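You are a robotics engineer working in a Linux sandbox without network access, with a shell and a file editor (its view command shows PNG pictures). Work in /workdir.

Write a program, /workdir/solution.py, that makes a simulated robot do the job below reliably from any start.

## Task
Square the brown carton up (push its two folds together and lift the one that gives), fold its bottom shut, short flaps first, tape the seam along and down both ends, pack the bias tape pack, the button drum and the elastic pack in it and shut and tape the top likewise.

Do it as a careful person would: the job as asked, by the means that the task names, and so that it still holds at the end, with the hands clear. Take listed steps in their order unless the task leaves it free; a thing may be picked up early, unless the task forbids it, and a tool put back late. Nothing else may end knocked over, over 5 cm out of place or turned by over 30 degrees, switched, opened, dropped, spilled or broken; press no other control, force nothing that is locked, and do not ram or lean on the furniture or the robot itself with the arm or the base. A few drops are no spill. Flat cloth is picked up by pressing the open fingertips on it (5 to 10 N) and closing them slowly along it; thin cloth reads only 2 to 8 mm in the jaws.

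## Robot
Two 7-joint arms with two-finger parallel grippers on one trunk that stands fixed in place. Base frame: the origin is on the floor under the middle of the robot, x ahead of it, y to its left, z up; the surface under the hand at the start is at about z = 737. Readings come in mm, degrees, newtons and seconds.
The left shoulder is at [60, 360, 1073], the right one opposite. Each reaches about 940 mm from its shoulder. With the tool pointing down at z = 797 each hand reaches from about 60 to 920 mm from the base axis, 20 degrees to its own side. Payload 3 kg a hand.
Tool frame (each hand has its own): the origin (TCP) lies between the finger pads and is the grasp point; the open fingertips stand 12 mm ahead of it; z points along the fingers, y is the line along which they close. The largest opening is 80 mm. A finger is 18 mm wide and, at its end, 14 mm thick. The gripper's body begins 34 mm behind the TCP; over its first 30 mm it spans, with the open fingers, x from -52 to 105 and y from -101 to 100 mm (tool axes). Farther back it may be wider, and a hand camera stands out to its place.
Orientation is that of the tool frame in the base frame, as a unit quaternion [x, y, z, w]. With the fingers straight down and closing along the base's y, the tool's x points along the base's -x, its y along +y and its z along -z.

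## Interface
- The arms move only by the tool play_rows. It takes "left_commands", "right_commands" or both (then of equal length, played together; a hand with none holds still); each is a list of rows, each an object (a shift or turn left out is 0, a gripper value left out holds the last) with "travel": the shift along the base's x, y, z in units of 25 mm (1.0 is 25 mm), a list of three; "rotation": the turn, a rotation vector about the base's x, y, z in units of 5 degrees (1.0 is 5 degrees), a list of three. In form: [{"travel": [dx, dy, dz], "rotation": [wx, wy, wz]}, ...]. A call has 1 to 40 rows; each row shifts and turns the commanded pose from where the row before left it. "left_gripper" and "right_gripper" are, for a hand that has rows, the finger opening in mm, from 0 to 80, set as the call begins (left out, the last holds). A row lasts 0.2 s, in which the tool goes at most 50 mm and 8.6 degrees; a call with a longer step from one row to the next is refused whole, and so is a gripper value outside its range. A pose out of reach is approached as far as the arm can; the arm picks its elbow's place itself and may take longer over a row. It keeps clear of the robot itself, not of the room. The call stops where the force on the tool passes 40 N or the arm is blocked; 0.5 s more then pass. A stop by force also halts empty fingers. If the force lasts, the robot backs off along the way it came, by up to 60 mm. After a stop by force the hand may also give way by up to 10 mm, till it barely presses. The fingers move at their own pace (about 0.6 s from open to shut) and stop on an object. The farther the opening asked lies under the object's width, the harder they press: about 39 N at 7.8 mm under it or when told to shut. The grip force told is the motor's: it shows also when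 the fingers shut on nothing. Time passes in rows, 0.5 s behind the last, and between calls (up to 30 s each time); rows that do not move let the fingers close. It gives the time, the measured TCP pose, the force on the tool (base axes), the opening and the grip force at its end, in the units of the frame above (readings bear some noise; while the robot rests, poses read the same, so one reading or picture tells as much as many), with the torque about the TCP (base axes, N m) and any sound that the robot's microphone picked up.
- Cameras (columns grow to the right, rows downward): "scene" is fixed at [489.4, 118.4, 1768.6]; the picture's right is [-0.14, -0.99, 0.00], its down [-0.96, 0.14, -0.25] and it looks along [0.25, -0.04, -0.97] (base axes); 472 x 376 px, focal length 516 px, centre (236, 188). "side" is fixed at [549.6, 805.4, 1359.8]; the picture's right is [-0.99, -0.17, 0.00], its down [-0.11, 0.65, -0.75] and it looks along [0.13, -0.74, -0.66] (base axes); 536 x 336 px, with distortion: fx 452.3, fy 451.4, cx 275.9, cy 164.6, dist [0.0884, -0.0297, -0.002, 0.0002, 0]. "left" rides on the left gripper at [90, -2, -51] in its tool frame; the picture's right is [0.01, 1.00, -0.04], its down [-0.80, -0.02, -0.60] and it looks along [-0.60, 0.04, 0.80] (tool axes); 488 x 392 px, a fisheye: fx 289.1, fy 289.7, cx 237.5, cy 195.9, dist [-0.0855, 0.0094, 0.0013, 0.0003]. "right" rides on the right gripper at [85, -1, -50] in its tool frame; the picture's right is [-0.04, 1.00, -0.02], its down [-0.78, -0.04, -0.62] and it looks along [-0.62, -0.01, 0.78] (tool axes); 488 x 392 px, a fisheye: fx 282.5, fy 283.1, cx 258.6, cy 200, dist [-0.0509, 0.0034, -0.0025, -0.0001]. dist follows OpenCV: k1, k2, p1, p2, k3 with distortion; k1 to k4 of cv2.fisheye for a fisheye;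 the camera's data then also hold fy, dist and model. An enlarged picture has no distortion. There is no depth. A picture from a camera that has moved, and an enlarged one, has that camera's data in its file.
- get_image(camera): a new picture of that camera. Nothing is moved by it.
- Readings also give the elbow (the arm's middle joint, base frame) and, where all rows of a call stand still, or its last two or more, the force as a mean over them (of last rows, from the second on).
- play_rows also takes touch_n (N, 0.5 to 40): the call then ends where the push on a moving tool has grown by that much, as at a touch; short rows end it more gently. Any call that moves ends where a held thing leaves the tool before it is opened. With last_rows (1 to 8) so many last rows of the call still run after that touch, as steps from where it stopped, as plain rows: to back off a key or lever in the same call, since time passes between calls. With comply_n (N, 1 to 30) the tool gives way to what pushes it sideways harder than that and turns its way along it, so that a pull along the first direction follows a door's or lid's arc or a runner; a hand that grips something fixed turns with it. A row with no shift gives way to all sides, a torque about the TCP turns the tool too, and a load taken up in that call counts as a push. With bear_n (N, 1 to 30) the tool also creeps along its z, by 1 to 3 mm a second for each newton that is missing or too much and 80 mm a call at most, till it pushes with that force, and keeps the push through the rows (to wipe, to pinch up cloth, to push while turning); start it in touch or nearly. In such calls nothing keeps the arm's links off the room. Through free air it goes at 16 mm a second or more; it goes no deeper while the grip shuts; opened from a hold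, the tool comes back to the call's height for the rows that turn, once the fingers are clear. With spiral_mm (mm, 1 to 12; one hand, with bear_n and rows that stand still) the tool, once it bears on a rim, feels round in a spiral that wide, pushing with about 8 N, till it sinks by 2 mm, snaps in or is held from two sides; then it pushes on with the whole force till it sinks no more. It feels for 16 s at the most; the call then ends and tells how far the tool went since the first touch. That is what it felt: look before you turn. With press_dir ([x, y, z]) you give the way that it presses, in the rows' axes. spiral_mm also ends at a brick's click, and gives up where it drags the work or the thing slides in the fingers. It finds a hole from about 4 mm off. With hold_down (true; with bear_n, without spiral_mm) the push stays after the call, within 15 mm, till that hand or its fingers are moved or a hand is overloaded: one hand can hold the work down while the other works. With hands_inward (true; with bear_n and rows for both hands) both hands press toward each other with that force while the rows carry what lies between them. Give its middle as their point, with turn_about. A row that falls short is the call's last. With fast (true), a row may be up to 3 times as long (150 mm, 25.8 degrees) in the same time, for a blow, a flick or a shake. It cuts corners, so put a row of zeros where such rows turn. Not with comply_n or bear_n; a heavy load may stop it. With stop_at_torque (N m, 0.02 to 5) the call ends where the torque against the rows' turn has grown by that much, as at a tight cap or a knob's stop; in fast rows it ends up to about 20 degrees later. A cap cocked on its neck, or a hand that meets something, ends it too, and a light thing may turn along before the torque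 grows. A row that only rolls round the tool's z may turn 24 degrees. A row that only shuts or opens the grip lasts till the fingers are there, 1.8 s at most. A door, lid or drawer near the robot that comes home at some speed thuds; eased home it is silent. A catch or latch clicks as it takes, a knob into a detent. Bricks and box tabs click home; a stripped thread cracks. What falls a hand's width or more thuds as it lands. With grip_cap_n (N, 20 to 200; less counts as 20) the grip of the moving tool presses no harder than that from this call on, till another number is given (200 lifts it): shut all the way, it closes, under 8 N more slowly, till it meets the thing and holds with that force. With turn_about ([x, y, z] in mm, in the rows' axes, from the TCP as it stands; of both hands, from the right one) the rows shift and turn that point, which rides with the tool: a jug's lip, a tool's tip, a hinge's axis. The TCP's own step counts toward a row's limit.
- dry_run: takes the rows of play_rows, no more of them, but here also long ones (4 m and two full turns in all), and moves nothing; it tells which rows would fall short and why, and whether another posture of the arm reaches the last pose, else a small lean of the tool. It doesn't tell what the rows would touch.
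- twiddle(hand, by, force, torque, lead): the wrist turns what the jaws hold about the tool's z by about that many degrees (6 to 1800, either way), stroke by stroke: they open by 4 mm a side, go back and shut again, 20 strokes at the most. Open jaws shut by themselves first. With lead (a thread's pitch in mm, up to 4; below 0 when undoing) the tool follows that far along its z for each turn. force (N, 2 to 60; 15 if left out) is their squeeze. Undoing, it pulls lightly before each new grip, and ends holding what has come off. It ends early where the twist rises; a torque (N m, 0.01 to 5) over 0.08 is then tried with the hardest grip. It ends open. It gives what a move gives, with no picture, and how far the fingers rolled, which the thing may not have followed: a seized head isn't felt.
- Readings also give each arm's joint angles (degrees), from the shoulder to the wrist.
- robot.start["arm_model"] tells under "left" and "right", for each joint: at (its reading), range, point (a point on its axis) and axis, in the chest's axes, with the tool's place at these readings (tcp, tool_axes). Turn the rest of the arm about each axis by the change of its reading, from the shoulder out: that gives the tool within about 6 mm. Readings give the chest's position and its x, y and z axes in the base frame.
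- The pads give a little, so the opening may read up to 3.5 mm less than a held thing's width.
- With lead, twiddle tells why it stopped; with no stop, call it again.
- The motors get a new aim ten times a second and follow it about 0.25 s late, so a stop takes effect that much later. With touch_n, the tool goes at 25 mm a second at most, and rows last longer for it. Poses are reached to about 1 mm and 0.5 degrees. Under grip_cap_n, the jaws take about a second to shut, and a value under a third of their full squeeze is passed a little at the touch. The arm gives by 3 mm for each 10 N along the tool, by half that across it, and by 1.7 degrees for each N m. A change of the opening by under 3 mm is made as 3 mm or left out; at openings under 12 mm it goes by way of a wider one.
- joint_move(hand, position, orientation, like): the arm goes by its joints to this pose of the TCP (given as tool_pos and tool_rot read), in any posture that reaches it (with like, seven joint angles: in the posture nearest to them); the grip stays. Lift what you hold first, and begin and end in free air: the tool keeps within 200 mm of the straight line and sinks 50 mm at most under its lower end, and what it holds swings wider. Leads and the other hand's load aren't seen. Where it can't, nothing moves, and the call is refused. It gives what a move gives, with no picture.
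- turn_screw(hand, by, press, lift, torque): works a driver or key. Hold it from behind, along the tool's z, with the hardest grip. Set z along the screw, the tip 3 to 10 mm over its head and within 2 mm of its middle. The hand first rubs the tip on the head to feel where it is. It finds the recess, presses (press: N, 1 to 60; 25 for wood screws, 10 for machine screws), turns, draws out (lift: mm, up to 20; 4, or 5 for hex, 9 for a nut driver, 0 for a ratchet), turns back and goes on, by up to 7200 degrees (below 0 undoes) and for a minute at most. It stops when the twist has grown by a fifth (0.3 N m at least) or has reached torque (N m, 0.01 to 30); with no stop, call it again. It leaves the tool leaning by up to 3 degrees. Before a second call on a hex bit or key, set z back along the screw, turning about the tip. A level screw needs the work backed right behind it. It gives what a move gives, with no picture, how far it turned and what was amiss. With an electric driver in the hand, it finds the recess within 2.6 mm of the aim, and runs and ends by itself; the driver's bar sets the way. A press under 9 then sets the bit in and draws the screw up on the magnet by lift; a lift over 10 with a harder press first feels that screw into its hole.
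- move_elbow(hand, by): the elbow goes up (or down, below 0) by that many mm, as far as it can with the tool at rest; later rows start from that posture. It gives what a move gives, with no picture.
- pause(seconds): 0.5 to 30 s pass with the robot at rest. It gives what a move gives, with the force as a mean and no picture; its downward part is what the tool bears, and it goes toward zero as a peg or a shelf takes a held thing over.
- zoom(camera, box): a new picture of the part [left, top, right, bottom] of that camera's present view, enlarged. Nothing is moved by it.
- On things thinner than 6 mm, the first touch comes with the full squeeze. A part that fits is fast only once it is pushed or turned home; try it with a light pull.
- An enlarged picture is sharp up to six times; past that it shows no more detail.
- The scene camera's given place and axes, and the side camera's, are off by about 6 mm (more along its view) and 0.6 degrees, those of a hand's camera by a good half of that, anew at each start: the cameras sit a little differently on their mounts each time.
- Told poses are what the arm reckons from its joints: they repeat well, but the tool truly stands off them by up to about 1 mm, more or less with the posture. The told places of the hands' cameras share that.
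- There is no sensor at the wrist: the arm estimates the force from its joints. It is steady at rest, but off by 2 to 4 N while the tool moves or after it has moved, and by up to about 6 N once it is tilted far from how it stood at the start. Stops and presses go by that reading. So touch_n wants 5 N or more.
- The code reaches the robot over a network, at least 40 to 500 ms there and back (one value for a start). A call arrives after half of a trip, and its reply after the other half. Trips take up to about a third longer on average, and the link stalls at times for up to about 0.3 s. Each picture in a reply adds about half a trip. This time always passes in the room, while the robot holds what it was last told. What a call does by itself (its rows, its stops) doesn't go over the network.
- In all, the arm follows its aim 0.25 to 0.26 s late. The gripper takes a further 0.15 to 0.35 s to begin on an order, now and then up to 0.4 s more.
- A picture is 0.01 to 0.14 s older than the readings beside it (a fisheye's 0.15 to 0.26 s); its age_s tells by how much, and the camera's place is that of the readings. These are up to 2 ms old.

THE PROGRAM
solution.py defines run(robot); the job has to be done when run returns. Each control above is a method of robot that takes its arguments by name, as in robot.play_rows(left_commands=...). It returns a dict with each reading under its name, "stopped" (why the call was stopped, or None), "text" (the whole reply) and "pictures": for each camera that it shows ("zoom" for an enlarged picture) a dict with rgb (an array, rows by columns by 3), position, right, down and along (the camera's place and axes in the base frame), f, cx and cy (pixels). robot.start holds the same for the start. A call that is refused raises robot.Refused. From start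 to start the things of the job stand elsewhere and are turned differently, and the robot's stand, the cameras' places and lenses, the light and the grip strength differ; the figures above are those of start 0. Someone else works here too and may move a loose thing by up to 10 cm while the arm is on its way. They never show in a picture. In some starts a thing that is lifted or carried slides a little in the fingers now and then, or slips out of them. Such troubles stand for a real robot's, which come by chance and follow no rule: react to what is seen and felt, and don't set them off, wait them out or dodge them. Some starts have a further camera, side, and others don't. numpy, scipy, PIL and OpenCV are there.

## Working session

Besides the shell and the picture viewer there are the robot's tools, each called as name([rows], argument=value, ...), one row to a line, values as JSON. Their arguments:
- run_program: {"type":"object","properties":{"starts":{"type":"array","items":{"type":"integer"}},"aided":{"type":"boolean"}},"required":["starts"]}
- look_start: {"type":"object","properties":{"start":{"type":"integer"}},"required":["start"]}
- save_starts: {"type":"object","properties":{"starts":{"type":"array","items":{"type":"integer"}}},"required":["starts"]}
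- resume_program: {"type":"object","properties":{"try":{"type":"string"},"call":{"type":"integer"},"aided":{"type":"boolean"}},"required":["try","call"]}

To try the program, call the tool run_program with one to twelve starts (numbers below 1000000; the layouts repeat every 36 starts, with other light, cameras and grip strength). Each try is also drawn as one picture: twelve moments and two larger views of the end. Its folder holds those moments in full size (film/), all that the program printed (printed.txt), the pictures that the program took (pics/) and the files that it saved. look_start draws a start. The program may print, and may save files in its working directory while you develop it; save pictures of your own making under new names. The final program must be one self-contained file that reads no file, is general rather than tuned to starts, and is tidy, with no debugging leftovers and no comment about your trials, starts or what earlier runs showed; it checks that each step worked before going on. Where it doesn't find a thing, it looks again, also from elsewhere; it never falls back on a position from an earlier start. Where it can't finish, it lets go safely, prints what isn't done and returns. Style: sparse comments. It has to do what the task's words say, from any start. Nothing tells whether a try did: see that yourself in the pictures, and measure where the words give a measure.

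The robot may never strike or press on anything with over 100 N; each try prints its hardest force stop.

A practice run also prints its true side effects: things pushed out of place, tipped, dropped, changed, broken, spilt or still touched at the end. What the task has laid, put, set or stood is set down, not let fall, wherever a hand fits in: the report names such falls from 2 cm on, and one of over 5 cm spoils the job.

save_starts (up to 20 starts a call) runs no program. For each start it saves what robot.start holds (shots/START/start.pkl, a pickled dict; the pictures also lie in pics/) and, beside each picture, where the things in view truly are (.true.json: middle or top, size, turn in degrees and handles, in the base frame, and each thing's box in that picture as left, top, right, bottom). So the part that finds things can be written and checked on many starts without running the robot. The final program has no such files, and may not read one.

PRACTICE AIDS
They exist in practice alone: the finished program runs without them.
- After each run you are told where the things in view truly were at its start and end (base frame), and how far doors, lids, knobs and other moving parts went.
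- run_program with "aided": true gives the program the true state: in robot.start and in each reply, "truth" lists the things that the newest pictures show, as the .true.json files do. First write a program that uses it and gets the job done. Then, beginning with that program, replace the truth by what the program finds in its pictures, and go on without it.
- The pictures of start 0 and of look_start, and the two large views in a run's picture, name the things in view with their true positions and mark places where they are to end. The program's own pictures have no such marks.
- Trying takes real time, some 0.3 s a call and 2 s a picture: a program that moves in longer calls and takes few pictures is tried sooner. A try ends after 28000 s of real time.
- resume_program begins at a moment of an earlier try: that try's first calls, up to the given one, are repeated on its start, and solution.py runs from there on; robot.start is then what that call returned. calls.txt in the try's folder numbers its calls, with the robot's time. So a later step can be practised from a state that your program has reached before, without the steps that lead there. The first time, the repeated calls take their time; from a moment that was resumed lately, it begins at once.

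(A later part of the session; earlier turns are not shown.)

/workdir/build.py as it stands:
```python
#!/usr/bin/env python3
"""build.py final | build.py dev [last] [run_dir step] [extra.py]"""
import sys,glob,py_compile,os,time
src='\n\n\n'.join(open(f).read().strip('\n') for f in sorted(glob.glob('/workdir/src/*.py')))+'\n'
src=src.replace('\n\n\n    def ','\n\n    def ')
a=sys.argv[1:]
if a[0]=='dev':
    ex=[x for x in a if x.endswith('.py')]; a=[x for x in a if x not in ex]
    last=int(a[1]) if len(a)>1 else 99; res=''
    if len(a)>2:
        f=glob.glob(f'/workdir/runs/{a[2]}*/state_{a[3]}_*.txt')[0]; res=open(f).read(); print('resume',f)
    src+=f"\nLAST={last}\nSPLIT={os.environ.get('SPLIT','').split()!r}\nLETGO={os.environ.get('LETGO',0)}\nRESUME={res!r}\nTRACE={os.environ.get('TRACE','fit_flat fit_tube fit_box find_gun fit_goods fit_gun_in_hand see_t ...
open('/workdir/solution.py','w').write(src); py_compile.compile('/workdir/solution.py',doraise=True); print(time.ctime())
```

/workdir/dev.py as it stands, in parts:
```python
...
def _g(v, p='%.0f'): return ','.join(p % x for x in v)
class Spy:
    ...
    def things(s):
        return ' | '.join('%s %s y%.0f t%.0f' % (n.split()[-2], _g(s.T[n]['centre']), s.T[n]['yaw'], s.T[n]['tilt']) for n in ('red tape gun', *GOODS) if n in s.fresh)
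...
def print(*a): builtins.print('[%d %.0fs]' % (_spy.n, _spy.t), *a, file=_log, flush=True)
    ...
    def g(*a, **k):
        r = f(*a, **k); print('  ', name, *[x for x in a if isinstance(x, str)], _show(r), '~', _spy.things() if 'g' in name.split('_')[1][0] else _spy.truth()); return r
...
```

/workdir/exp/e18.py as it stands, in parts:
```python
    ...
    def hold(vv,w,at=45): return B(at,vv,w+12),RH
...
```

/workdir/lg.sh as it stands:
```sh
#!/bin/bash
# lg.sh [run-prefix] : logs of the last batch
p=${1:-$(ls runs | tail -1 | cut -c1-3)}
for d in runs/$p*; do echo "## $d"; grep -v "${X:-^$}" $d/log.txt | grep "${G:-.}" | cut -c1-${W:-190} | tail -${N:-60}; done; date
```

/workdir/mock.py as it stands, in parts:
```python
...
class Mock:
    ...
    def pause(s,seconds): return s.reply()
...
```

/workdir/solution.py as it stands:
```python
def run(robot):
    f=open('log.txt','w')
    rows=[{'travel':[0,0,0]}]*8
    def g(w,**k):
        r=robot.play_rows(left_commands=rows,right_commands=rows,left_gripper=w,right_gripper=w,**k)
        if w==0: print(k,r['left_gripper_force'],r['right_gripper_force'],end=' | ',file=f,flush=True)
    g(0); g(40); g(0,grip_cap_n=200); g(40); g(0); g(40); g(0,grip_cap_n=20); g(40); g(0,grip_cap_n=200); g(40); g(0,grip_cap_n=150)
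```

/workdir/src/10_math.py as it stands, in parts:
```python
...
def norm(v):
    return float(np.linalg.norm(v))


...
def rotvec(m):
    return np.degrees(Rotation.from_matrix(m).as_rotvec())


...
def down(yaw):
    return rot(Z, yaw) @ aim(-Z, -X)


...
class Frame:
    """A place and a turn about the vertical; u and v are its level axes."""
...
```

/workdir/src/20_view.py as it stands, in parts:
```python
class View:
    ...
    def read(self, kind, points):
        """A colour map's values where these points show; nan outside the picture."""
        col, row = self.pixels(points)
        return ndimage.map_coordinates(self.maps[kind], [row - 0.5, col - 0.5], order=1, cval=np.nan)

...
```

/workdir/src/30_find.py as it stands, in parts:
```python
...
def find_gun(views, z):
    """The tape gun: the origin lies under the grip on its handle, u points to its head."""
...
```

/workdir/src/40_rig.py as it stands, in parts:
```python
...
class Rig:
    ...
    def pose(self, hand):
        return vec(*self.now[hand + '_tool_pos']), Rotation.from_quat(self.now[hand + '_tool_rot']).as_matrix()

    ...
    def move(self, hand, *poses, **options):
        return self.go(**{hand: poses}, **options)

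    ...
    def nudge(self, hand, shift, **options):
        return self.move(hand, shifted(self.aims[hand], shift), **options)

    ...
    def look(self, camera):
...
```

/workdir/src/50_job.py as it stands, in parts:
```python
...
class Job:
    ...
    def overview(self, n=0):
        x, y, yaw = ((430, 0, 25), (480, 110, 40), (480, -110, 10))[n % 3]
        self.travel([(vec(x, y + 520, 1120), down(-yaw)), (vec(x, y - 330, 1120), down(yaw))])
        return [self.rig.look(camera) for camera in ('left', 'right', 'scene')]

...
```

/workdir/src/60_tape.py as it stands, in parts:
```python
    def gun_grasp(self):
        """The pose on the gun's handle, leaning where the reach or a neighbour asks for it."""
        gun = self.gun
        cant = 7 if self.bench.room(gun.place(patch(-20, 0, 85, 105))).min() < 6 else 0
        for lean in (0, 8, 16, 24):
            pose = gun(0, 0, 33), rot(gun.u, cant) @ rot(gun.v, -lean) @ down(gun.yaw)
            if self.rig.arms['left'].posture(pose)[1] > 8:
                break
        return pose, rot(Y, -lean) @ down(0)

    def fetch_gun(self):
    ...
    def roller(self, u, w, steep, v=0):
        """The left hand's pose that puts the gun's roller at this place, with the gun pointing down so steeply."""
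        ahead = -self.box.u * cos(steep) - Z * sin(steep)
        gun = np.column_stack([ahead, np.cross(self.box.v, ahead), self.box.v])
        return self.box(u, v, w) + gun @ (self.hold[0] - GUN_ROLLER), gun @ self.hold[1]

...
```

View /workdir/m.png

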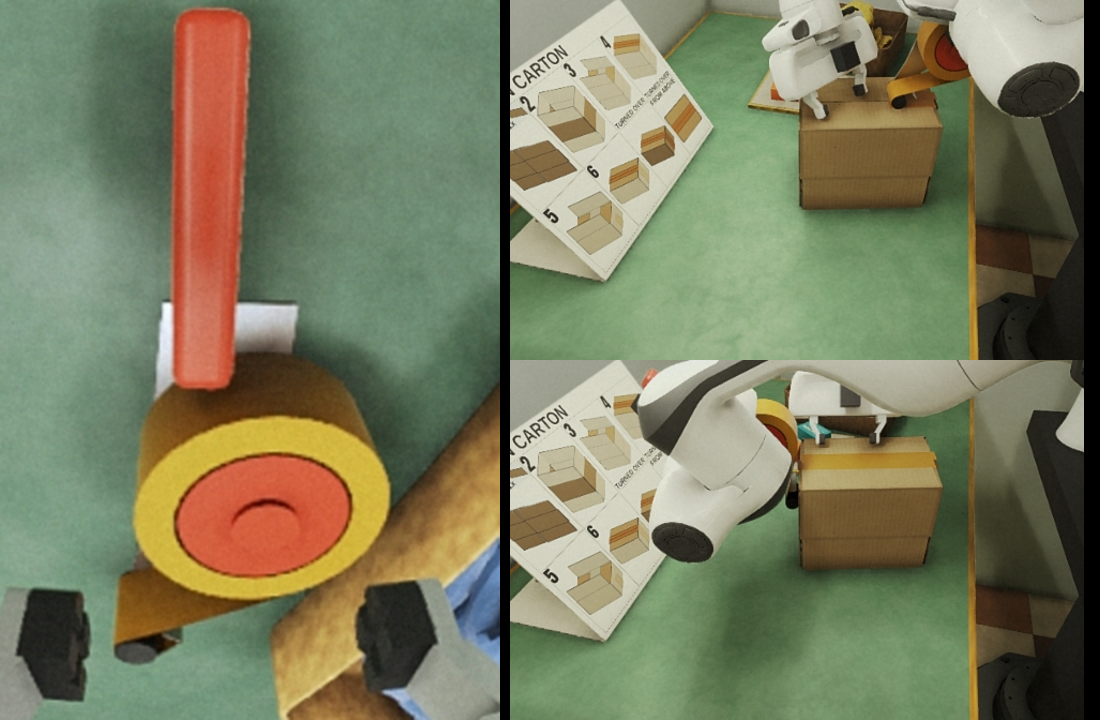

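```bash
cd /workdir && cat > exp/g1.py <<'E'
def gst(job,t):
    r=job.rig.now; g=_spy.T['red tape gun']; P,R=job.rig.pose('left')
    print(t,'z%.0f'%(P[2]-job.table),'F',_g(r['left_wrist_force']),'Mt',_g(vec(*r['left_ft_torque'])@R*100),'w',r['left_grip_width'],'c',_g((vec(*g['centre'])-P)@R),'h',_g((vec(*g['handles'][0])-P)@R),'t',g['tilt'],'' if 'red tape gun' in _spy.fresh else 'old')
def extra(job):
    rig=job.rig
    for h in HANDS: rig.aims[h]=rig.pose(h)
    rig.now=_spy.pause(seconds=.5); gst(job,'0')
    rig.nudge('left',Z*150,step=20); gst(job,'up')
    P,R=rig.aims['left']; w=rotvec(job.roller(0,0,60)[1]@R.T); P2=vec(540,330,job.table+260)
    try:
        for k in np.linspace(0,1,11)[1:]:
            rig.move('left',(P+(P2-P)*min(2*k,1),rot(w,k*norm(w))@R)); gst(job,'%.1f'%k)
        for s in (50,40,30,20,0,90):
            rig.move('left',(P2,job.roller(0,0,s)[1]),still=5); gst(job,s)
        rig.look('left')
    except Failed as e: print(e)
E
./build.py dev 6 042 6 exp/g1.py
```

```text
resume /workdir/runs/042_start37/state_6_137.txt
Mon Jan  4 11:05:29 2027
```

resume_program(try="042_start37", call=148, aided=true)

```text
start 37: the program crashed; ended at 262 s after 2 calls; force stops 0; side effects: post carton back bottom is still touched; post carton front bottom is still touched; tape gun is still touched; picture: runs/045_start37/film.png
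truly, at the start (base frame, mm): brown carton middle [611.0, 144.0, 749.0], turned -97.0 degrees; bias tape pack middle [610.0, -323.0, 774.0], turned -122.0 degrees; brown carton inside top [567.0, 149.0, 825.0], turned -97.0 degrees; button drum middle [553.0, -251.0, 775.0], turned 112.0 degrees; elastic pack middle [667.0, -256.0, 773.0], turned 54.0 degrees; red tape gun middle [578.0, 400.0, 776.0], turned 20.0 degrees; brown carton left wall middle [615.0, 178.0, 755.0], turned to 2.0 degrees (shut 90.0, open 0.0); brown carton left bottom flap middle [531.0, 188.0, 755.0], turned to 0.0 degrees (shut 90.0, open 0.0); brown carton left top flap middle [700.0, 169.0, 755.0], turned to 0.0 degrees (shut 90.0, open 0.0); brown carton front bottom flap middle [523.0, 154.0, 749.0], turned to 0.0 degrees (shut 90.0, open 0.0); brown carton front top flap middle [700.0, 133.0, 749.0], turned to 0.0 degrees (shut 90.0, open 0.0); order board middle [614.0, -286.0, 753.0], turned -92.0 degrees; brown carton back wall middle [594.0, -5.0, 758.0], turned to 178.0 degrees (shut 90.0, open 0.0); brown carton back bottom flap middle [506.0, 5.0, 758.0], turned to 0.0 degrees (shut 90.0, open 0.0); carton leaflet middle [874.0, 40.0, 880.0], turned -100.0 degrees; small yellow t-shirt middle [473.0, -529.0, 797.0], its own corners (two of the hem, then the upper outer ends) [[484.0, -608.0, 767.0], [470.0, -536.0, 767.0], [568.0, -473.0, 767.0], [401.0, -590.0, 767.0]], the middle of its top edge [490.0, -444.0, 771.0], 20% lying open
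truly, at the end (base frame, mm): brown carton middle [542.0, -32.0, 873.0], turned 13.0 degrees; brown carton inside top [525.0, 43.0, 918.0], turned 13.0 degrees; elastic pack middle [667.0, -256.0, 773.0], turned 54.0 degrees; brown carton right bottom flap middle [599.0, 62.0, 920.0], turned to 90.0 degrees (shut 90.0, open 0.0); brown carton back bottom flap middle [522.0, 82.0, 924.0], turned to 90.3 degrees (shut 90.0, open 0.0); red tape gun middle [575.0, 400.0, 911.0], turned 20.0 degrees; brown carton front bottom flap middle [533.0, 5.0, 924.0], turned to 90.3 degrees (shut 90.0, open 0.0); brown carton right wall middle [637.0, 69.0, 873.0], turned to 87.4 degrees (shut 90.0, open 0.0); brown carton back wall middle [514.0, 119.0, 873.0], turned to 92.6 degrees (shut 90.0, open 0.0); brown carton left bottom flap middle [456.0, 25.0, 920.0], turned to 90.0 degrees (shut 90.0, open 0.0); brown carton right top flap middle [637.0, 69.0, 788.0], turned to -0.1 degrees (shut 90.0, open 0.0); brown carton back top flap middle [514.0, 117.0, 785.0], turned to 3.0 degrees (shut 90.0, open 0.0); brown carton left wall middle [419.0, 18.0, 873.0], turned to 87.4 degrees (shut 90.0, open 0.0); brown carton front top flap middle [542.0, -33.0, 785.0], turned to -1.1 degrees (shut 90.0, open 0.0); brown carton left top flap middle [419.0, 18.0, 789.0], turned to 0.0 degrees (shut 90.0, open 0.0); blue shorts middle [642.0, 625.0, 798.0], its own corners (two of the hem, then the upper outer ends) [[687.0, 669.0, 767.0], [576.0, 661.0, 767.0], [561.0, 685.0, 791.0], [694.0, 711.0, 770.0]], the middle of its top edge [558.0, 642.0, 811.0], 19% lying open
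truly, parts that move: brown carton left wall turns from 90 (shut) to 0 (open) degrees: 2 at the start, 2 to 87.4 on the way, 87.4 at the end; brown carton left bottom flap turns from 90 (shut) to 0 (open) degrees: 0 at the start, 0 to 90 on the way, 90 at the end; brown carton left top flap turns from 90 (shut) to 0 (open) degrees: 0 at the start, 0 to 0 on the way, 0 at the end; brown carton front bottom flap turns from 90 (shut) to 0 (open) degrees: 0 at the start, 0 to 90.3 on the way, 90.3 at the end; brown carton front top flap turns from 90 (shut) to 0 (open) degrees: 0 at the start, -1.1 to 0 on the way, -1.1 at the end; brown carton back wall turns from 90 (shut) to 0 (open) degrees: 178 at the start, 92.6 to 178 on the way, 92.6 at the end; brown carton back bottom flap turns from 90 (shut) to 0 (open) degrees: 0 at the start, 0 to 90.3 on the way, 90.3 at the end; brown carton right bottom flap turns from 90 (shut) to 0 (open) degrees: 90 at the start, 90 to 90 on the way, 90 at the end
Traceback (most recent call last):
  File "solution.py", line 1206, in run
    if 'extra' in globals(): extra(job)
                             ~~~~~^^^^^
  File "solution.py", line 1216, in extra
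    P,R=rig.aims['left']; w=rotvec(job.roller(0,0,60)[1]@R.T); P2=vec(540,330,job.table+260)
                                   ~~~~~~~~~~^^^^^^^^
  File "solution.py", line 963, in roller
    return self.box(u, v, w) + gun @ (self.hold[0] - GUN_ROLLER), gun @ self.hold[1]
                                      ~~~~~~~~~^^^
TypeError: 'NoneType' object is not subscriptable
```

```bash
cd /workdir && W=400 ./lg.sh 045
```

```text
## runs/045_start37
[137 259s] DIVERGED left [476.9 109.5 976.6] [545.7 368.7 779.2]
[138 260s] 0 z32 F -2,0,1 Mt 21,-14,-1 w 22.1 c -41,18,3 h 52,0,3 t 0 
[139 262s] up z183 F 0,0,-5 Mt 43,26,12 w 22.1 c -38,18,19 h 49,1,-13 t 21 
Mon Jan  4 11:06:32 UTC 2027
```

```bash
cd /workdir && sed -i 's/^    rig=job.rig$/    rig=job.rig; job.hold=vec(0,0,33),down(0)/' exp/g1.py && python3 - <<'E'
s=open('dev.py').read()
s=s.replace("    if 'extra' in globals(): extra(job)\n","    try:\n        if 'extra' in globals(): extra(job)\n    except Exception: print(traceback.format_exc()[-400:])\n")
open('dev.py','w').write(s)
E
./build.py dev 6 042 6 exp/g1.py
```

```text
resume /workdir/runs/042_start37/state_6_137.txt
Mon Jan  4 11:06:38 2027
```

resume_program(try="042_start37", call=148, aided=true)

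```text
start 37: the program ran to its end; ended at 287 s after 19 calls; force stops 0; side effects: post carton back bottom is still touched; post carton front bottom is still touched; tape gun is still touched; picture: runs/046_start37/film.png
truly, at the start (base frame, mm): brown carton middle [611.0, 144.0, 749.0], turned -97.0 degrees; bias tape pack middle [610.0, -323.0, 774.0], turned -122.0 degrees; brown carton inside top [567.0, 149.0, 825.0], turned -97.0 degrees; button drum middle [553.0, -251.0, 775.0], turned 112.0 degrees; elastic pack middle [667.0, -256.0, 773.0], turned 54.0 degrees; red tape gun middle [578.0, 400.0, 776.0], turned 20.0 degrees; brown carton left wall middle [615.0, 178.0, 755.0], turned to 2.0 degrees (shut 90.0, open 0.0); brown carton left bottom flap middle [531.0, 188.0, 755.0], turned to 0.0 degrees (shut 90.0, open 0.0); brown carton left top flap middle [700.0, 169.0, 755.0], turned to 0.0 degrees (shut 90.0, open 0.0); brown carton front bottom flap middle [523.0, 154.0, 749.0], turned to 0.0 degrees (shut 90.0, open 0.0); brown carton front top flap middle [700.0, 133.0, 749.0], turned to 0.0 degrees (shut 90.0, open 0.0); order board middle [614.0, -286.0, 753.0], turned -92.0 degrees; brown carton back wall middle [594.0, -5.0, 758.0], turned to 178.0 degrees (shut 90.0, open 0.0); brown carton back bottom flap middle [506.0, 5.0, 758.0], turned to 0.0 degrees (shut 90.0, open 0.0); carton leaflet middle [874.0, 40.0, 880.0], turned -100.0 degrees; small yellow t-shirt middle [473.0, -529.0, 797.0], its own corners (two of the hem, then the upper outer ends) [[484.0, -608.0, 767.0], [470.0, -536.0, 767.0], [568.0, -473.0, 767.0], [401.0, -590.0, 767.0]], the middle of its top edge [490.0, -444.0, 771.0], 20%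 lying open
truly, at the end (base frame, mm): brown carton middle [543.0, -32.0, 873.0], turned 13.0 degrees; brown carton inside top [525.0, 43.0, 918.0], turned 13.0 degrees; elastic pack middle [667.0, -256.0, 773.0], turned 54.0 degrees; brown carton right bottom flap middle [600.0, 62.0, 920.0], turned to 90.0 degrees (shut 90.0, open 0.0); brown carton back bottom flap middle [523.0, 82.0, 924.0], turned to 90.3 degrees (shut 90.0, open 0.0); red tape gun middle [528.0, 309.0, 969.0], turned -72.0 degrees; brown carton front bottom flap middle [534.0, 5.0, 924.0], turned to 90.3 degrees (shut 90.0, open 0.0); brown carton right wall middle [637.0, 69.0, 873.0], turned to 87.4 degrees (shut 90.0, open 0.0); brown carton back wall middle [514.0, 119.0, 873.0], turned to 92.6 degrees (shut 90.0, open 0.0); brown carton left bottom flap middle [457.0, 25.0, 920.0], turned to 90.0 degrees (shut 90.0, open 0.0); brown carton right top flap middle [637.0, 69.0, 788.0], turned to -0.1 degrees (shut 90.0, open 0.0); brown carton back top flap middle [514.0, 117.0, 785.0], turned to 3.0 degrees (shut 90.0, open 0.0); brown carton left wall middle [419.0, 18.0, 873.0], turned to 87.4 degrees (shut 90.0, open 0.0); brown carton front top flap middle [543.0, -32.0, 785.0], turned to -1.0 degrees (shut 90.0, open 0.0); brown carton left top flap middle [419.0, 18.0, 789.0], turned to 0.0 degrees (shut 90.0, open 0.0); carton leaflet middle [874.0, 40.0, 880.0], turned -100.0 degrees
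truly, parts that move: brown carton left wall turns from 90 (shut) to 0 (open) degrees: 2 at the start, 2 to 87.4 on the way, 87.4 at the end; brown carton left bottom flap turns from 90 (shut) to 0 (open) degrees: 0 at the start, 0 to 90 on the way, 90 at the end; brown carton left top flap turns from 90 (shut) to 0 (open) degrees: 0 at the start, 0 to 0 on the way, 0 at the end; brown carton front bottom flap turns from 90 (shut) to 0 (open) degrees: 0 at the start, 0 to 90.3 on the way, 90.3 at the end; brown carton front top flap turns from 90 (shut) to 0 (open) degrees: 0 at the start, -1.1 to 0 on the way, -1 at the end; brown carton back wall turns from 90 (shut) to 0 (open) degrees: 178 at the start, 92.6 to 178 on the way, 92.6 at the end; brown carton back bottom flap turns from 90 (shut) to 0 (open) degrees: 0 at the start, 0 to 90.3 on the way, 90.3 at the end; brown carton right bottom flap turns from 90 (shut) to 0 (open) degrees: 90 at the start, 90 to 90 on the way, 90 at the end
```

```bash
cd /workdir && W=400 ./lg.sh 046
```

```text
## runs/046_start37
[137 259s] DIVERGED left [476.9 109.5 976.6] [545.7 368.7 779.2]
[138 260s] 0 z32 F -2,0,1 Mt 21,-11,-0 w 22.1 c -41,18,3 h 52,0,3 t 0 
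[139 262s] up z183 F 1,0,-5 Mt 43,28,15 w 22.1 c -38,18,19 h 50,1,-14 t 21 
[140 263s] 0.1 z199 F 0,2,-6 Mt 20,35,14 w 22.1 c -38,17,18 h 50,-0,-14 t 30 
[141 264s] 0.2 z214 F -2,1,-6 Mt 26,46,20 w 22.1 c -39,18,19 h 48,1,-14 t 40 
[142 265s] 0.3 z230 F -0,1,-5 Mt 18,37,16 w 22.1 c -39,17,19 h 50,0,-14 t 51 
[143 266s] 0.4 z246 F -2,1,-7 Mt 35,67,6 w 22.1 c -39,18,19 h 49,1,-14 t 61 
[144 267s] 0.5 z262 F -2,2,-5 Mt 12,66,13 w 22.1 c -39,18,19 h 49,1,-14 t 70 
[145 268s] 0.6 z261 F -1,0,-7 Mt 9,67,12 w 22.1 c -38,17,19 h 49,0,-14 t 79 
[146 269s] 0.7 z261 F -0,0,-6 Mt -1,52,2 w 22.1 c -38,17,19 h 49,-0,-14 t 88 
[147 270s] 0.8 z261 F -1,1,-5 Mt -0,49,-1 w 22.1 c -38,18,18 h 49,0,-14 t 96 
[148 271s] 0.9 z261 F -0,-0,-5 Mt 0,55,-2 w 22.1 c -38,18,18 h 50,-0,-14 t 103 
[149 272s] 1.0 z262 F -2,-2,-4 Mt 7,56,-13 w 22.1 c -39,18,19 h 49,0,-14 t 108 
[150 274s] 50 z261 F 0,0,-4 Mt -23,37,2 w 22.1 c -39,18,19 h 49,-0,-14 t 106 
[151 276s] 40 z261 F -1,-1,-4 Mt -28,32,13 w 22.1 c -39,18,18 h 49,-0,-14 t 103 
[152 278s] 30 z261 F -0,-1,-4 Mt -19,39,-0 w 22.1 c -39,18,18 h 49,0,-14 t 100 
[153 280s] 20 z261 F -2,-1,-5 Mt -35,49,-1 w 22.1 c -39,18,18 h 49,1,-14 t 97 
[154 282s] 0 z261 F -2,-1,-4 Mt -26,29,-6 w 22.1 c -39,18,18 h 49,0,-14 t 91 
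[155 286s] 90 z261 F -2,-1,-4 Mt 49,36,-27 w 22.1 c -38,17,18 h 49,-0,-14 t 111 
[156 286s] END real 64 s
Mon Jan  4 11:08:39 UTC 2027
```

```bash
cd /workdir && head -3 exp/g1.py > exp/gst.py && cat > exp/g2.py <<'E'
def extra(job):
    rig=job.rig; job.hold=vec(0,0,33),down(0); job.box=Frame(530.1,39.5,13.0,920.0); box=job.box
    for h in HANDS: rig.aims[h]=rig.pose(h)
    rig.now=_spy.pause(seconds=2); gst(job,'0')
    rig.nudge('left',Z*150,step=20); gst(job,'up')
    aside = box.at(job.table)(90, 300, 350), down(box.yaw)
    for i in range(4):
        rig.move('left', aside, step=25); gst(job,'aside')
        rig.move('left', job.roller(-160, 26, 60, 120), job.roller(-160, -14, 85,70),step=20); gst(job,'rolled')
E
./build.py dev 6 042 6 exp/gst.py exp/g2.py
```

```text
resume /workdir/runs/042_start37/state_6_137.txt
Mon Jan  4 11:08:49 2027
```

resume_program(try="042_start37", call=148, aided=true)

```text
start 37: the program ran to its end; ended at 276 s after 5 calls; force stops 0; side effects: post carton back bottom is still touched; post carton front bottom is still touched; picture: runs/047_start37/film.png
truly, at the start (base frame, mm): brown carton middle [611.0, 144.0, 749.0], turned -97.0 degrees; bias tape pack middle [610.0, -323.0, 774.0], turned -122.0 degrees; brown carton inside top [567.0, 149.0, 825.0], turned -97.0 degrees; button drum middle [553.0, -251.0, 775.0], turned 112.0 degrees; elastic pack middle [667.0, -256.0, 773.0], turned 54.0 degrees; red tape gun middle [578.0, 400.0, 776.0], turned 20.0 degrees; brown carton left wall middle [615.0, 178.0, 755.0], turned to 2.0 degrees (shut 90.0, open 0.0); brown carton left bottom flap middle [531.0, 188.0, 755.0], turned to 0.0 degrees (shut 90.0, open 0.0); brown carton left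 top flap middle [700.0, 169.0, 755.0], turned to 0.0 degrees (shut 90.0, open 0.0); brown carton front bottom flap middle [523.0, 154.0, 749.0], turned to 0.0 degrees (shut 90.0, open 0.0); brown carton front top flap middle [700.0, 133.0, 749.0], turned to 0.0 degrees (shut 90.0, open 0.0); order board middle [614.0, -286.0, 753.0], turned -92.0 degrees; brown carton back wall middle [594.0, -5.0, 758.0], turned to 178.0 degrees (shut 90.0, open 0.0); brown carton back bottom flap middle [506.0, 5.0, 758.0], turned to 0.0 degrees (shut 90.0, open 0.0); carton leaflet middle [874.0, 40.0, 880.0], turned -100.0 degrees; small yellow t-shirt middle [473.0, -529.0, 797.0], its own corners (two of the hem, then the upper outer ends) [[484.0, -608.0, 767.0], [470.0, -536.0, 767.0], [568.0, -473.0, 767.0], [401.0, -590.0, 767.0]], the middle of its top edge [490.0, -444.0, 771.0], 20% lying open
truly, at the end (base frame, mm): brown carton middle [543.0, -31.0, 873.0], turned 12.0 degrees; brown carton inside top [527.0, 44.0, 918.0], turned 12.0 degrees; elastic pack middle [667.0, -256.0, 773.0], turned 54.0 degrees; brown carton right bottom flap middle [602.0, 62.0, 921.0], turned to 89.6 degrees (shut 90.0, open 0.0); brown carton back bottom flap middle [525.0, 83.0, 927.0], turned to 84.9 degrees (shut 90.0, open 0.0); brown carton front bottom flap middle [535.0, 6.0, 926.0], turned to 86.8 degrees (shut 90.0, open 0.0); brown carton right wall middle [639.0, 69.0, 873.0], turned to 87.5 degrees (shut 90.0, open 0.0); brown carton back wall middle [516.0, 120.0, 873.0], turned to 92.5 degrees (shut 90.0, open 0.0); brown carton left bottom flap middle [458.0, 27.0, 920.0], turned to 89.6 degrees (shut 90.0, open 0.0); brown carton right top flap middle [639.0, 69.0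, 789.0], turned to -0.1 degrees (shut 90.0, open 0.0); brown carton left wall middle [421.0, 21.0, 873.0], turned to 87.5 degrees (shut 90.0, open 0.0); brown carton back top flap middle [517.0, 119.0, 785.0], turned to 2.2 degrees (shut 90.0, open 0.0); brown carton front top flap middle [543.0, -31.0, 785.0], turned to -0.4 degrees (shut 90.0, open 0.0); brown carton left top flap middle [421.0, 21.0, 789.0], turned to 0.0 degrees (shut 90.0, open 0.0); carton leaflet middle [874.0, 40.0, 880.0], turned -100.0 degrees; red tape gun middle [354.0, 242.0, 774.0], turned 71.0 degrees
truly, parts that move: brown carton left wall turns from 90 (shut) to 0 (open) degrees: 2 at the start, 2 to 87.5 on the way, 87.5 at the end; brown carton left bottom flap turns from 90 (shut) to 0 (open) degrees: 0 at the start, 0 to 90 on the way, 89.6 at the end; brown carton left top flap turns from 90 (shut) to 0 (open) degrees: 0 at the start, 0 to 0 on the way, 0 at the end; brown carton front bottom flap turns from 90 (shut) to 0 (open) degrees: 0 at the start, 0 to 90.3 on the way, 86.8 at the end; brown carton front top flap turns from 90 (shut) to 0 (open) degrees: 0 at the start, -1.1 to 0 on the way, -0.4 at the end; brown carton back wall turns from 90 (shut) to 0 (open) degrees: 178 at the start, 92.5 to 178 on the way, 92.5 at the end; brown carton back bottom flap turns from 90 (shut) to 0 (open) degrees: 0 at the start, 0 to 90.3 on the way, 84.9 at the end; brown carton right bottom flap turns from 90 (shut) to 0 (open) degrees: 90 at the start, 89.6 to 90 on the way, 89.6 at the end
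```

```bash
cd /workdir && W=400 ./lg.sh 047
```

```text
## runs/047_start37
[137 259s] DIVERGED left [476.9 109.5 976.6] [545.7 368.7 779.2]
[138 262s] 0 z32 F -2,0,1 Mt 7,-12,-1 w 22.1 c -41,18,3 h 52,0,3 t 0 
[139 264s] up z182 F -1,0,-4 Mt 4,29,15 w 22.1 c -38,18,19 h 49,0,-14 t 21 
[140 266s] aside z350 F -0,-0,-4 Mt 26,13,14 w 22.1 c -38,17,19 h 49,-0,-14 t 21 
[141 272s] rolled z344 F -1,-1,-4 Mt 8,27,-17 w 22.1 c -39,18,18 h 50,-0,-13 t 110 
[142 276s] >>  heard: thud | stopped in row 13 (left hand): the held thing left the tool
[142 276s]     ~~~~~~~^^^^^^^^^^^^^^^^^^^^^^^^^^^^
  File "solution.py", line 1167, in _split
    if not f or n < 2: return _go(self, left, right, **k)
                              ~~~^^^^^^^^^^^^^^^^^^^^^^^^
  File "solution.py", line 479, in go
    raise Slipped(self.now['stopped'])
<run_path>.Slipped: stopped in row 13 (left hand): the held thing left the tool; the commanded pose is now the measured one
[142 276s] END real 40 s
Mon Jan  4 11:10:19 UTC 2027
```

```bash
cd /workdir && sed -i 's/for lean in (0, 8, 16, 24):/for lean in (18,):/' src/60_tape.py && cat > exp/g3.py <<'E'
def extra(job):
    rig=job.rig; dist=0; T=job.table
    def rel():
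        P,R=rig.pose('left'); g=_spy.T['red tape gun']; return np.r_[(vec(*g['centre'])-P)@R,(vec(*g['handles'][0])-P)@R]
    job.box=Frame(530,40,10,920)
    for k in range(4):
        job.fetch_gun(); gst(job,'got gf%.0f'%rig.now['left_gripper_force']); last=rel(); i=0
        R=job.hold[1]; R2=job.roller(0,0,60)[1]
        try:
            while _spy.t<150:
                p=[(vec(540,130,T+140),R),(vec(540,400,T+140),R),(vec(540,130,T+140),R),(vec(540,400,T+140),R),(vec(540,130,T+140),R),(vec(560,350,T+250),R),(vec(540,200,T+250),R2),(vec(560,350,T+250),R)][i%8]; i+=1
                a=rig.pose('left')[0]
                try: rig.move('left',p,step=25)
                finally: dist+=norm(rig.pose('left')[0]-a)
                if 'red tape gun' in _spy.fresh and abs(rel()-last).max()>2: gst(job,'slid i%d d%.0f'%(i,dist)); last=rel()
            print('no slip, d%.0f'%dist); return
        except Slipped:
            print('slip i%d d%.0f'%(i,dist),_spy.things()[:40])
            views=job.overview(); job.gun=find_gun(views[:1],T) or find_gun(views[2:],T)
E
TRACE=none ./build.py dev 1 exp/gst.py exp/g3.py
```

```text
Mon Jan  4 11:10:39 2027
```

run_program(starts=[37,48,49,50], aided=true)

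```text
start 37: the program ran to its end; ended at 150 s after 55 calls; force stops 0; side effects: tape gun is still touched; picture: runs/048_start37/film.png
truly, at the start (base frame, mm): brown carton middle [611.0, 144.0, 749.0], turned -97.0 degrees; bias tape pack middle [610.0, -323.0, 774.0], turned -122.0 degrees; brown carton inside top [567.0, 149.0, 825.0], turned -97.0 degrees; button drum middle [553.0, -251.0, 775.0], turned 112.0 degrees; elastic pack middle [667.0, -256.0, 773.0], turned 54.0 degrees; red tape gun middle [578.0, 400.0, 776.0], turned 20.0 degrees; brown carton left wall middle [615.0, 178.0, 755.0], turned to 2.0 degrees (shut 90.0, open 0.0); brown carton left bottom flap middle [531.0, 188.0, 755.0], turned to 0.0 degrees (shut 90.0, open 0.0); brown carton left top flap middle [700.0, 169.0, 755.0], turned to 0.0 degrees (shut 90.0, open 0.0); brown carton front bottom flap middle [523.0, 154.0, 749.0], turned to 0.0 degrees (shut 90.0, open 0.0); brown carton front top flap middle [700.0, 133.0, 749.0], turned to 0.0 degrees (shut 90.0, open 0.0); order board middle [614.0, -286.0, 753.0], turned -92.0 degrees; brown carton back wall middle [594.0, -5.0, 758.0], turned to 178.0 degrees (shut 90.0, open 0.0); brown carton back bottom flap middle [506.0, 5.0, 758.0], turned to 0.0 degrees (shut 90.0, open 0.0); carton leaflet middle [874.0, 40.0, 880.0], turned -100.0 degrees; small yellow t-shirt middle [473.0, -529.0, 797.0], its own corners (two of the hem, then the upper outer ends) [[484.0, -608.0, 767.0], [470.0, -536.0, 767.0], [568.0, -473.0, 767.0], [401.0, -590.0, 767.0]], the middle of its top edge [490.0, -444.0, 771.0], 20% lying open
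truly, at the end (base frame, mm): brown carton middle [611.0, 144.0, 749.0], turned -97.0 degrees; bias tape pack middle [610.0, -323.0, 774.0], turned -122.0 degrees; brown carton inside top [567.0, 149.0, 825.0], turned -97.0 degrees; button drum middle [553.0, -251.0, 775.0], turned 112.0 degrees; elastic pack middle [667.0, -256.0, 773.0], turned 54.0 degrees; red tape gun middle [601.0, 367.0, 991.0], turned 0.0 degrees; brown carton left bottom flap middle [531.0, 188.0, 755.0], turned to 0.0 degrees (shut 90.0, open 0.0); brown carton left wall middle [615.0, 178.0, 755.0], turned to 2.0 degrees (shut 90.0, open 0.0); brown carton front bottom flap middle [523.0, 154.0, 749.0], turned to 0.0 degrees (shut 90.0, open 0.0); brown carton left top flap middle [700.0, 169.0, 755.0], turned to 0.0 degrees (shut 90.0, open 0.0); blue shorts middle [642.0, 625.0, 798.0], its own corners (two of the hem, then the upper outer ends) [[687.0, 669.0, 767.0], [576.0, 661.0, 767.0], [561.0, 685.0, 791.0], [694.0, 711.0, 770.0]], the middle of its top edge [558.0, 642.0, 811.0], 19% lying open; brown carton front top flap middle [700.0, 133.0, 749.0], turned to 0.0 degrees (shut 90.0, open 0.0); wicker basket middle [633.0, 624.0, 782.0], turned -6.0 degrees; small yellow t-shirt middle [473.0, -529.0, 797.0], its own corners (two of the hem, then the upper outer ends) [[484.0, -608.0, 767.0], [470.0, -536.0, 767.0], [568.0, -473.0, 767.0], [401.0, -590.0, 767.0]], the middle of its top edge [490.0, -444.0, 771.0], 20% lying open; order board middle [614.0, -286.0, 753.0], turned -92.0 degrees; dark willow basket middle [483.0, -531.0, 782.0], turned 4.0 degrees
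truly, parts that move: brown carton left wall turns from 90 (shut) to 0 (open) degrees: 2 at the start, 2 to 2 on the way, 2 at the end; brown carton left bottom flap turns from 90 (shut) to 0 (open) degrees: 0 at the start, 0 to 0 on the way, 0 at the end; brown carton left top flap turns from 90 (shut) to 0 (open) degrees: 0 at the start, 0 to 0 on the way, 0 at the end; brown carton front bottom flap turns from 90 (shut) to 0 (open) degrees: 0 at the start, 0 to 0 on the way, 0 at the end; brown carton front top flap turns from 90 (shut) to 0 (open) degrees: 0 at the start, 0 to 0 on the way, 0 at the end; brown carton back wall turns from 90 (shut) to 0 (open) degrees: 178 at the start, 178 to 178 on the way, 178 at the end; brown carton back bottom flap turns from 90 (shut) to 0 (open) degrees: 0 at the start, 0 to 0 on the way, 0 at the end; brown carton right bottom flap turns from 90 (shut) to 0 (open) degrees: -0 at the start, -0 to -0 on the way, -0 at the end

start 48: the program ran to its end; ended at 153 s after 49 calls; force stops 0; side effects: tape gun is still touched; picture: runs/048_start48/film.png
truly, at the start (base frame, mm): bias tape pack middle [637.0, -335.0, 757.0], turned -58.0 degrees; brown carton inside top [637.0, 122.0, 810.0], turned -114.0 degrees; button drum middle [724.0, -289.0, 758.0], turned 98.0 degrees; elastic pack middle [720.0, -406.0, 756.0], turned -93.0 degrees; brown carton left bottom flap middle [614.0, 170.0, 740.0], turned to 0.0 degrees (shut 90.0, open 0.0); brown carton left wall middle [692.0, 136.0, 740.0], turned to 2.0 degrees (shut 90.0, open 0.0); brown carton front bottom flap middle [596.0, 140.0, 734.0], turned to 0.0 degrees (shut 90.0, open 0.0); brown carton left top flap middle [769.0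, 102.0, 740.0], turned to 0.0 degrees (shut 90.0, open 0.0); brown carton back bottom flap middle [536.0, 2.0, 743.0], turned to 0.0 degrees (shut 90.0, open 0.0); brown carton front top flap middle [759.0, 68.0, 734.0], turned to 0.0 degrees (shut 90.0, open 0.0); brown carton back wall middle [617.0, -33.0, 743.0], turned to 178.0 degrees (shut 90.0, open 0.0); brown carton right bottom flap middle [525.0, -31.0, 736.0], turned to -0.0 degrees (shut 90.0, open 0.0); brown carton right wall middle [603.0, -66.0, 736.0], turned to 2.0 degrees (shut 90.0, open 0.0); order board middle [687.0, -327.0, 737.0], turned 167.0 degrees; brown carton back top flap middle [699.0, -69.0, 743.0], turned to 0.0 degrees (shut 90.0, open 0.0); red tape gun middle [772.0, 321.0, 761.0], turned 8.0 degrees
truly, at the end (base frame, mm): brown carton middle [678.0, 104.0, 734.0], turned -114.0 degrees; bias tape pack middle [637.0, -335.0, 757.0], turned -58.0 degrees; brown carton inside top [637.0, 122.0, 810.0], turned -114.0 degrees; button drum middle [724.0, -289.0, 758.0], turned 98.0 degrees; elastic pack middle [720.0, -406.0, 756.0], turned -93.0 degrees; red tape gun middle [606.0, 367.0, 975.0], turned 0.0 degrees; brown carton left bottom flap middle [614.0, 170.0, 740.0], turned to 0.0 degrees (shut 90.0, open 0.0); brown carton front bottom flap middle [596.0, 140.0, 734.0], turned to 0.0 degrees (shut 90.0, open 0.0); brown carton left wall middle [692.0, 136.0, 740.0], turned to 2.0 degrees (shut 90.0, open 0.0); blue shorts middle [777.0, 554.0, 784.0], its own corners (two of the hem, then the upper outer ends) [[810.0, 608.0, 754.0], [704.0, 573.0, 754.0], [683.0, 593.0, 778.0], [807.0, 651.0, 757.0]], the middle of its top edge [691.0, 551.0, 798.0], 19% lying open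; wicker basket middle [768.0, 551.0, 770.0], turned 8.0 degrees; brown carton left top flap middle [769.0, 102.0, 740.0], turned to 0.0 degrees (shut 90.0, open 0.0); brown carton back bottom flap middle [536.0, 2.0, 743.0], turned to 0.0 degrees (shut 90.0, open 0.0); brown carton front top flap middle [759.0, 68.0, 734.0], turned to 0.0 degrees (shut 90.0, open 0.0); small yellow t-shirt middle [576.0, -585.0, 784.0], its own corners (two of the hem, then the upper outer ends) [[571.0, -664.0, 754.0], [571.0, -592.0, 754.0], [679.0, -548.0, 754.0], [493.0, -630.0, 754.0]], the middle of its top edge [609.0, -504.0, 757.0], 21% lying open
truly, parts that move: brown carton left bottom flap turns from 90 (shut) to 0 (open) degrees: 0 at the start, 0 to 0 on the way, 0 at the end; brown carton left wall turns from 90 (shut) to 0 (open) degrees: 2 at the start, 2 to 2 on the way, 2 at the end; brown carton front bottom flap turns from 90 (shut) to 0 (open) degrees: 0 at the start, 0 to 0 on the way, 0 at the end; brown carton left top flap turns from 90 (shut) to 0 (open) degrees: 0 at the start, 0 to 0 on the way, 0 at the end; brown carton back bottom flap turns from 90 (shut) to 0 (open) degrees: 0 at the start, 0 to 0 on the way, 0 at the end; brown carton front top flap turns from 90 (shut) to 0 (open) degrees: 0 at the start, 0 to 0 on the way, 0 at the end; brown carton back wall turns from 90 (shut) to 0 (open) degrees: 178 at the start, 178 to 178 on the way, 178 at the end; brown carton right bottom flap turns from 90 (shut) to 0 (open) degrees: -0 at the start, -0 to -0 on the way, -0 at the end

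start 49: the program ran to its end; ended at 152 s after 52 calls; force stops 0; side effects: tape gun is still touched; picture: runs/048_start49/film.png
truly, at the start (base frame, mm): bias tape pack middle [785.0, -204.0, 771.0], turned -92.0 degrees; brown carton inside top [625.0, 226.0, 823.0], turned -147.0 degrees; button drum middle [714.0, -266.0, 772.0], turned -79.0 degrees; elastic pack middle [693.0, -161.0, 770.0], turned 103.0 degrees; brown carton back bottom flap middle [476.0, 181.0, 756.0], turned to 0.0 degrees (shut 90.0, open 0.0); brown carton front bottom flap middle [601.0, 263.0, 747.0], turned to 0.0 degrees (shut 90.0, open 0.0); brown carton left bottom flap middle [633.0, 279.0, 753.0], turned to 0.0 degrees (shut 90.0, open 0.0); brown carton back wall middle [524.0, 107.0, 756.0], turned to 178.0 degrees (shut 90.0, open 0.0); brown carton left wall middle [679.0, 208.0, 753.0], turned to 2.0 degrees (shut 90.0, open 0.0); brown carton right bottom flap middle [448.0, 159.0, 749.0], turned to -0.0 degrees (shut 90.0, open 0.0); brown carton right wall middle [495.0, 88.0, 749.0], turned to 2.0 degrees (shut 90.0, open 0.0); brown carton right top flap middle [541.0, 17.0, 749.0], turned to -0.0 degrees (shut 90.0, open 0.0); brown carton back top flap middle [573.0, 32.0, 756.0], turned to 0.0 degrees (shut 90.0, open 0.0); brown carton left top flap middle [726.0, 137.0, 753.0], turned to 0.0 degrees (shut 90.0, open 0.0); brown carton front top flap middle [698.0, 114.0, 747.0], turned to 0.0 degrees (shut 90.0, open 0.0); order board middle [748.0, -200.0, 750.0], turned 17.0 degrees
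truly, at the end (base frame, mm): brown carton middle [650.0, 189.0, 747.0], turned -147.0 degrees; bias tape pack middle [785.0, -204.0, 771.0], turned -92.0 degrees; brown carton inside top [625.0, 226.0, 823.0], turned -147.0 degrees; button drum middle [714.0, -266.0, 772.0], turned -79.0 degrees; elastic pack middle [693.0, -161.0, 770.0], turned 103.0 degrees; red tape gun middle [586.0, 146.0, 853.0], turned 0.0 degrees; brown carton back wall middle [524.0, 107.0, 756.0], turned to 178.0 degrees (shut 90.0, open 0.0); brown carton right wall middle [495.0, 88.0, 749.0], turned to 2.0 degrees (shut 90.0, open 0.0); brown carton back bottom flap middle [476.0, 181.0, 756.0], turned to 0.0 degrees (shut 90.0, open 0.0); brown carton back top flap middle [573.0, 32.0, 756.0], turned to 0.0 degrees (shut 90.0, open 0.0); brown carton right bottom flap middle [448.0, 159.0, 749.0], turned to -0.0 degrees (shut 90.0, open 0.0); brown carton right top flap middle [541.0, 17.0, 749.0], turned to -0.0 degrees (shut 90.0, open 0.0); brown carton front bottom flap middle [601.0, 263.0, 747.0], turned to 0.0 degrees (shut 90.0, open 0.0); brown carton left wall middle [679.0, 208.0, 753.0], turned to 2.0 degrees (shut 90.0, open 0.0); brown carton front top flap middle [698.0, 114.0, 747.0], turned to -0.0 degrees (shut 90.0, open 0.0); brown carton left bottom flap middle [633.0, 279.0, 753.0], turned to 0.1 degrees (shut 90.0, open 0.0)
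truly, parts that move: brown carton back bottom flap turns from 90 (shut) to 0 (open) degrees: 0 at the start, 0 to 0 on the way, 0 at the end; brown carton front bottom flap turns from 90 (shut) to 0 (open) degrees: 0 at the start, 0 to 0 on the way, 0 at the end; brown carton left bottom flap turns from 90 (shut) to 0 (open) degrees: 0 at the start, 0 to 0.1 on the way, 0.1 at the end; brown carton back wall turns from 90 (shut) to 0 (open) degrees: 178 at the start, 178 to 178 on the way, 178 at the end; brown carton left wall turns from 90 (shut) to 0 (open) degrees: 2 at the start, 2 to 2 on the way, 2 at the end; brown carton right bottom flap turns from 90 (shut) to 0 (open) degrees: -0 at the start, -0 to -0 on the way, -0 at the end; brown carton right wall turns from 90 (shut) to 0 (open) degrees: 2 at the start, 2 to 2 on the way, 2 at the end; brown carton right top flap turns from 90 (shut) to 0 (open) degrees: -0 at the start, -0 to -0 on the way, -0 at the end

start 50: the program ran to its end; ended at 148 s after 58 calls; force stops 0; side effects: none; picture: runs/048_start50/film.png
truly, at the start (base frame, mm): brown carton middle [557.0, 169.0, 744.0], turned -135.0 degrees; bias tape pack middle [639.0, -140.0, 767.0], turned -154.0 degrees; brown carton inside top [526.0, 200.0, 820.0], turned -135.0 degrees; button drum middle [680.0, -214.0, 767.0], turned -156.0 degrees; elastic pack middle [572.0, -218.0, 766.0], turned -69.0 degrees; brown carton left wall middle [582.0, 194.0, 750.0], turned to 2.0 degrees (shut 90.0, open 0.0); brown carton left bottom flap middle [522.0, 254.0, 750.0], turned to 0.0 degrees (shut 90.0, open 0.0); brown carton left top flap middle [642.0, 133.0, 750.0], turned to 0.0 degrees (shut 90.0, open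 0.0); brown carton front bottom flap middle [494.0, 232.0, 744.0], turned to 0.0 degrees (shut 90.0, open 0.0); brown carton front top flap middle [620.0, 106.0, 744.0], turned to 0.0 degrees (shut 90.0, open 0.0); red tape gun middle [619.0, 475.0, 771.0], turned 0.0 degrees; order board middle [636.0, -179.0, 747.0], turned 83.0 degrees; carton leaflet middle [914.0, 172.0, 874.0], turned -97.0 degrees; brown carton back wall middle [451.0, 63.0, 753.0], turned to 178.0 degrees (shut 90.0, open 0.0); brown carton back top flap middle [514.0, 0.0, 753.0], turned to 0.0 degrees (shut 90.0, open 0.0); brown carton back bottom flap middle [388.0, 126.0, 753.0], turned to 0.0 degrees (shut 90.0, open 0.0)
truly, at the end (base frame, mm): brown carton middle [557.0, 168.0, 744.0], turned -135.0 degrees; bias tape pack middle [639.0, -140.0, 767.0], turned -154.0 degrees; brown carton inside top [525.0, 200.0, 820.0], turned -135.0 degrees; button drum middle [680.0, -214.0, 767.0], turned -156.0 degrees; elastic pack middle [572.0, -218.0, 766.0], turned -69.0 degrees; small yellow t-shirt middle [603.0, -427.0, 792.0], its own corners (two of the hem, then the upper outer ends) [[604.0, -506.0, 762.0], [599.0, -433.0, 762.0], [704.0, -382.0, 762.0], [524.0, -478.0, 762.0]], the middle of its top edge [630.0, -343.0, 766.0], 20% lying open; blue shorts middle [589.0, 712.0, 793.0], its own corners (two of the hem, then the upper outer ends) [[623.0, 765.0, 762.0], [516.0, 732.0, 762.0], [496.0, 752.0, 786.0], [620.0, 808.0, 765.0]], the middle of its top edge [503.0, 710.0, 806.0], 19% lying open; dark willow basket middle [612.0, -430.0, 777.0], turned -2.0 degrees; red tape gun middle [585.0, 316.0, 771.0], turned 48.0 degrees; wicker basket middle [580.0, 709.0, 777.0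], turned 7.0 degrees
truly, parts that move: brown carton left wall turns from 90 (shut) to 0 (open) degrees: 2 at the start, 2 to 2 on the way, 2 at the end; brown carton left bottom flap turns from 90 (shut) to 0 (open) degrees: 0 at the start, 0 to 0.3 on the way, 0.3 at the end; brown carton left top flap turns from 90 (shut) to 0 (open) degrees: 0 at the start, 0 to 0 on the way, -0 at the end; brown carton front bottom flap turns from 90 (shut) to 0 (open) degrees: 0 at the start, 0 to 0 on the way, -0 at the end; brown carton front top flap turns from 90 (shut) to 0 (open) degrees: 0 at the start, 0 to 0 on the way, 0 at the end; brown carton back wall turns from 90 (shut) to 0 (open) degrees: 178 at the start, 178 to 178 on the way, 178 at the end; brown carton back top flap turns from 90 (shut) to 0 (open) degrees: 0 at the start, 0 to 0 on the way, 0 at the end; brown carton back bottom flap turns from 90 (shut) to 0 (open) degrees: 0 at the start, 0 to 0 on the way, 0 at the end
```

```bash
cd /workdir && X=done W=160 ./lg.sh 048
```

```text
## runs/048_start37
[17 23s] got gf21 z183 F -0,1,-4 Mt 17,18,2 w 22.1 c -37,18,18 h 51,1,-15 t 3 
[55 150s] no slip, d9052
[55 150s] END real 258 s
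## runs/048_start48
[17 32s] got gf26 z183 F 3,1,-5 Mt -7,60,-2 w 22.0 c -41,17,21 h 47,0,-9 t 1 
[24 56s] slid i7 d1730 z250 F -0,-1,-11 Mt -16,18,6 w 22.0 c -41,17,22 h 46,0,-11 t 92 
[49 153s] no slip, d7501
[49 153s] END real 242 s
## runs/048_start49
[17 28s] got gf29 z184 F -1,-2,-4 Mt -14,11,0 w 22.0 c -29,17,49 h 32,-0,-20 t 31 
[19 36s] slid i2 d626 z140 F 0,-0,-6 Mt 9,2,-15 w 22.0 c -31,17,49 h 32,-0,-20 t 30 
[49 142s] slid i32 d7598 z250 F -0,1,-5 Mt 10,-7,-14 w 22.0 c -29,17,50 h 32,0,-20 t 32 
[52 152s] no slip, d8383
[52 152s] END real 258 s
## runs/048_start50
[17 22s] got gf34 z183 F 1,-0,-5 Mt 27,61,-29 w 22.0 c -40,17,16 h 49,0,-13 t 0 
[53 144s] >>  heard: thud | stopped in row 11 (left hand): the held thing left the tool
[53 144s] slip i36 d8630 tape 575,321,775 y43 t176 | tape 639,-14
[58 147s] ow['left_gripper_force']); last=rel(); i=0
    ~~~~~~~~~~~~~^^
  File "solution.py", line 929, in fetch_gun
    pose, _ = self.gun_grasp()
              ~~~~~~~~~~~~~~^^
  File "solution.py", line 919, in gun_grasp
    cant = 7 if self.bench.room(gun.place(patch(-20, 0, 85, 105))).min() < 6 else 0
                                ^^^^^^^^^
AttributeError: 'NoneType' object has no attribute 'place'
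[58 147s] END real 231 s
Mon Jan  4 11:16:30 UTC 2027
```

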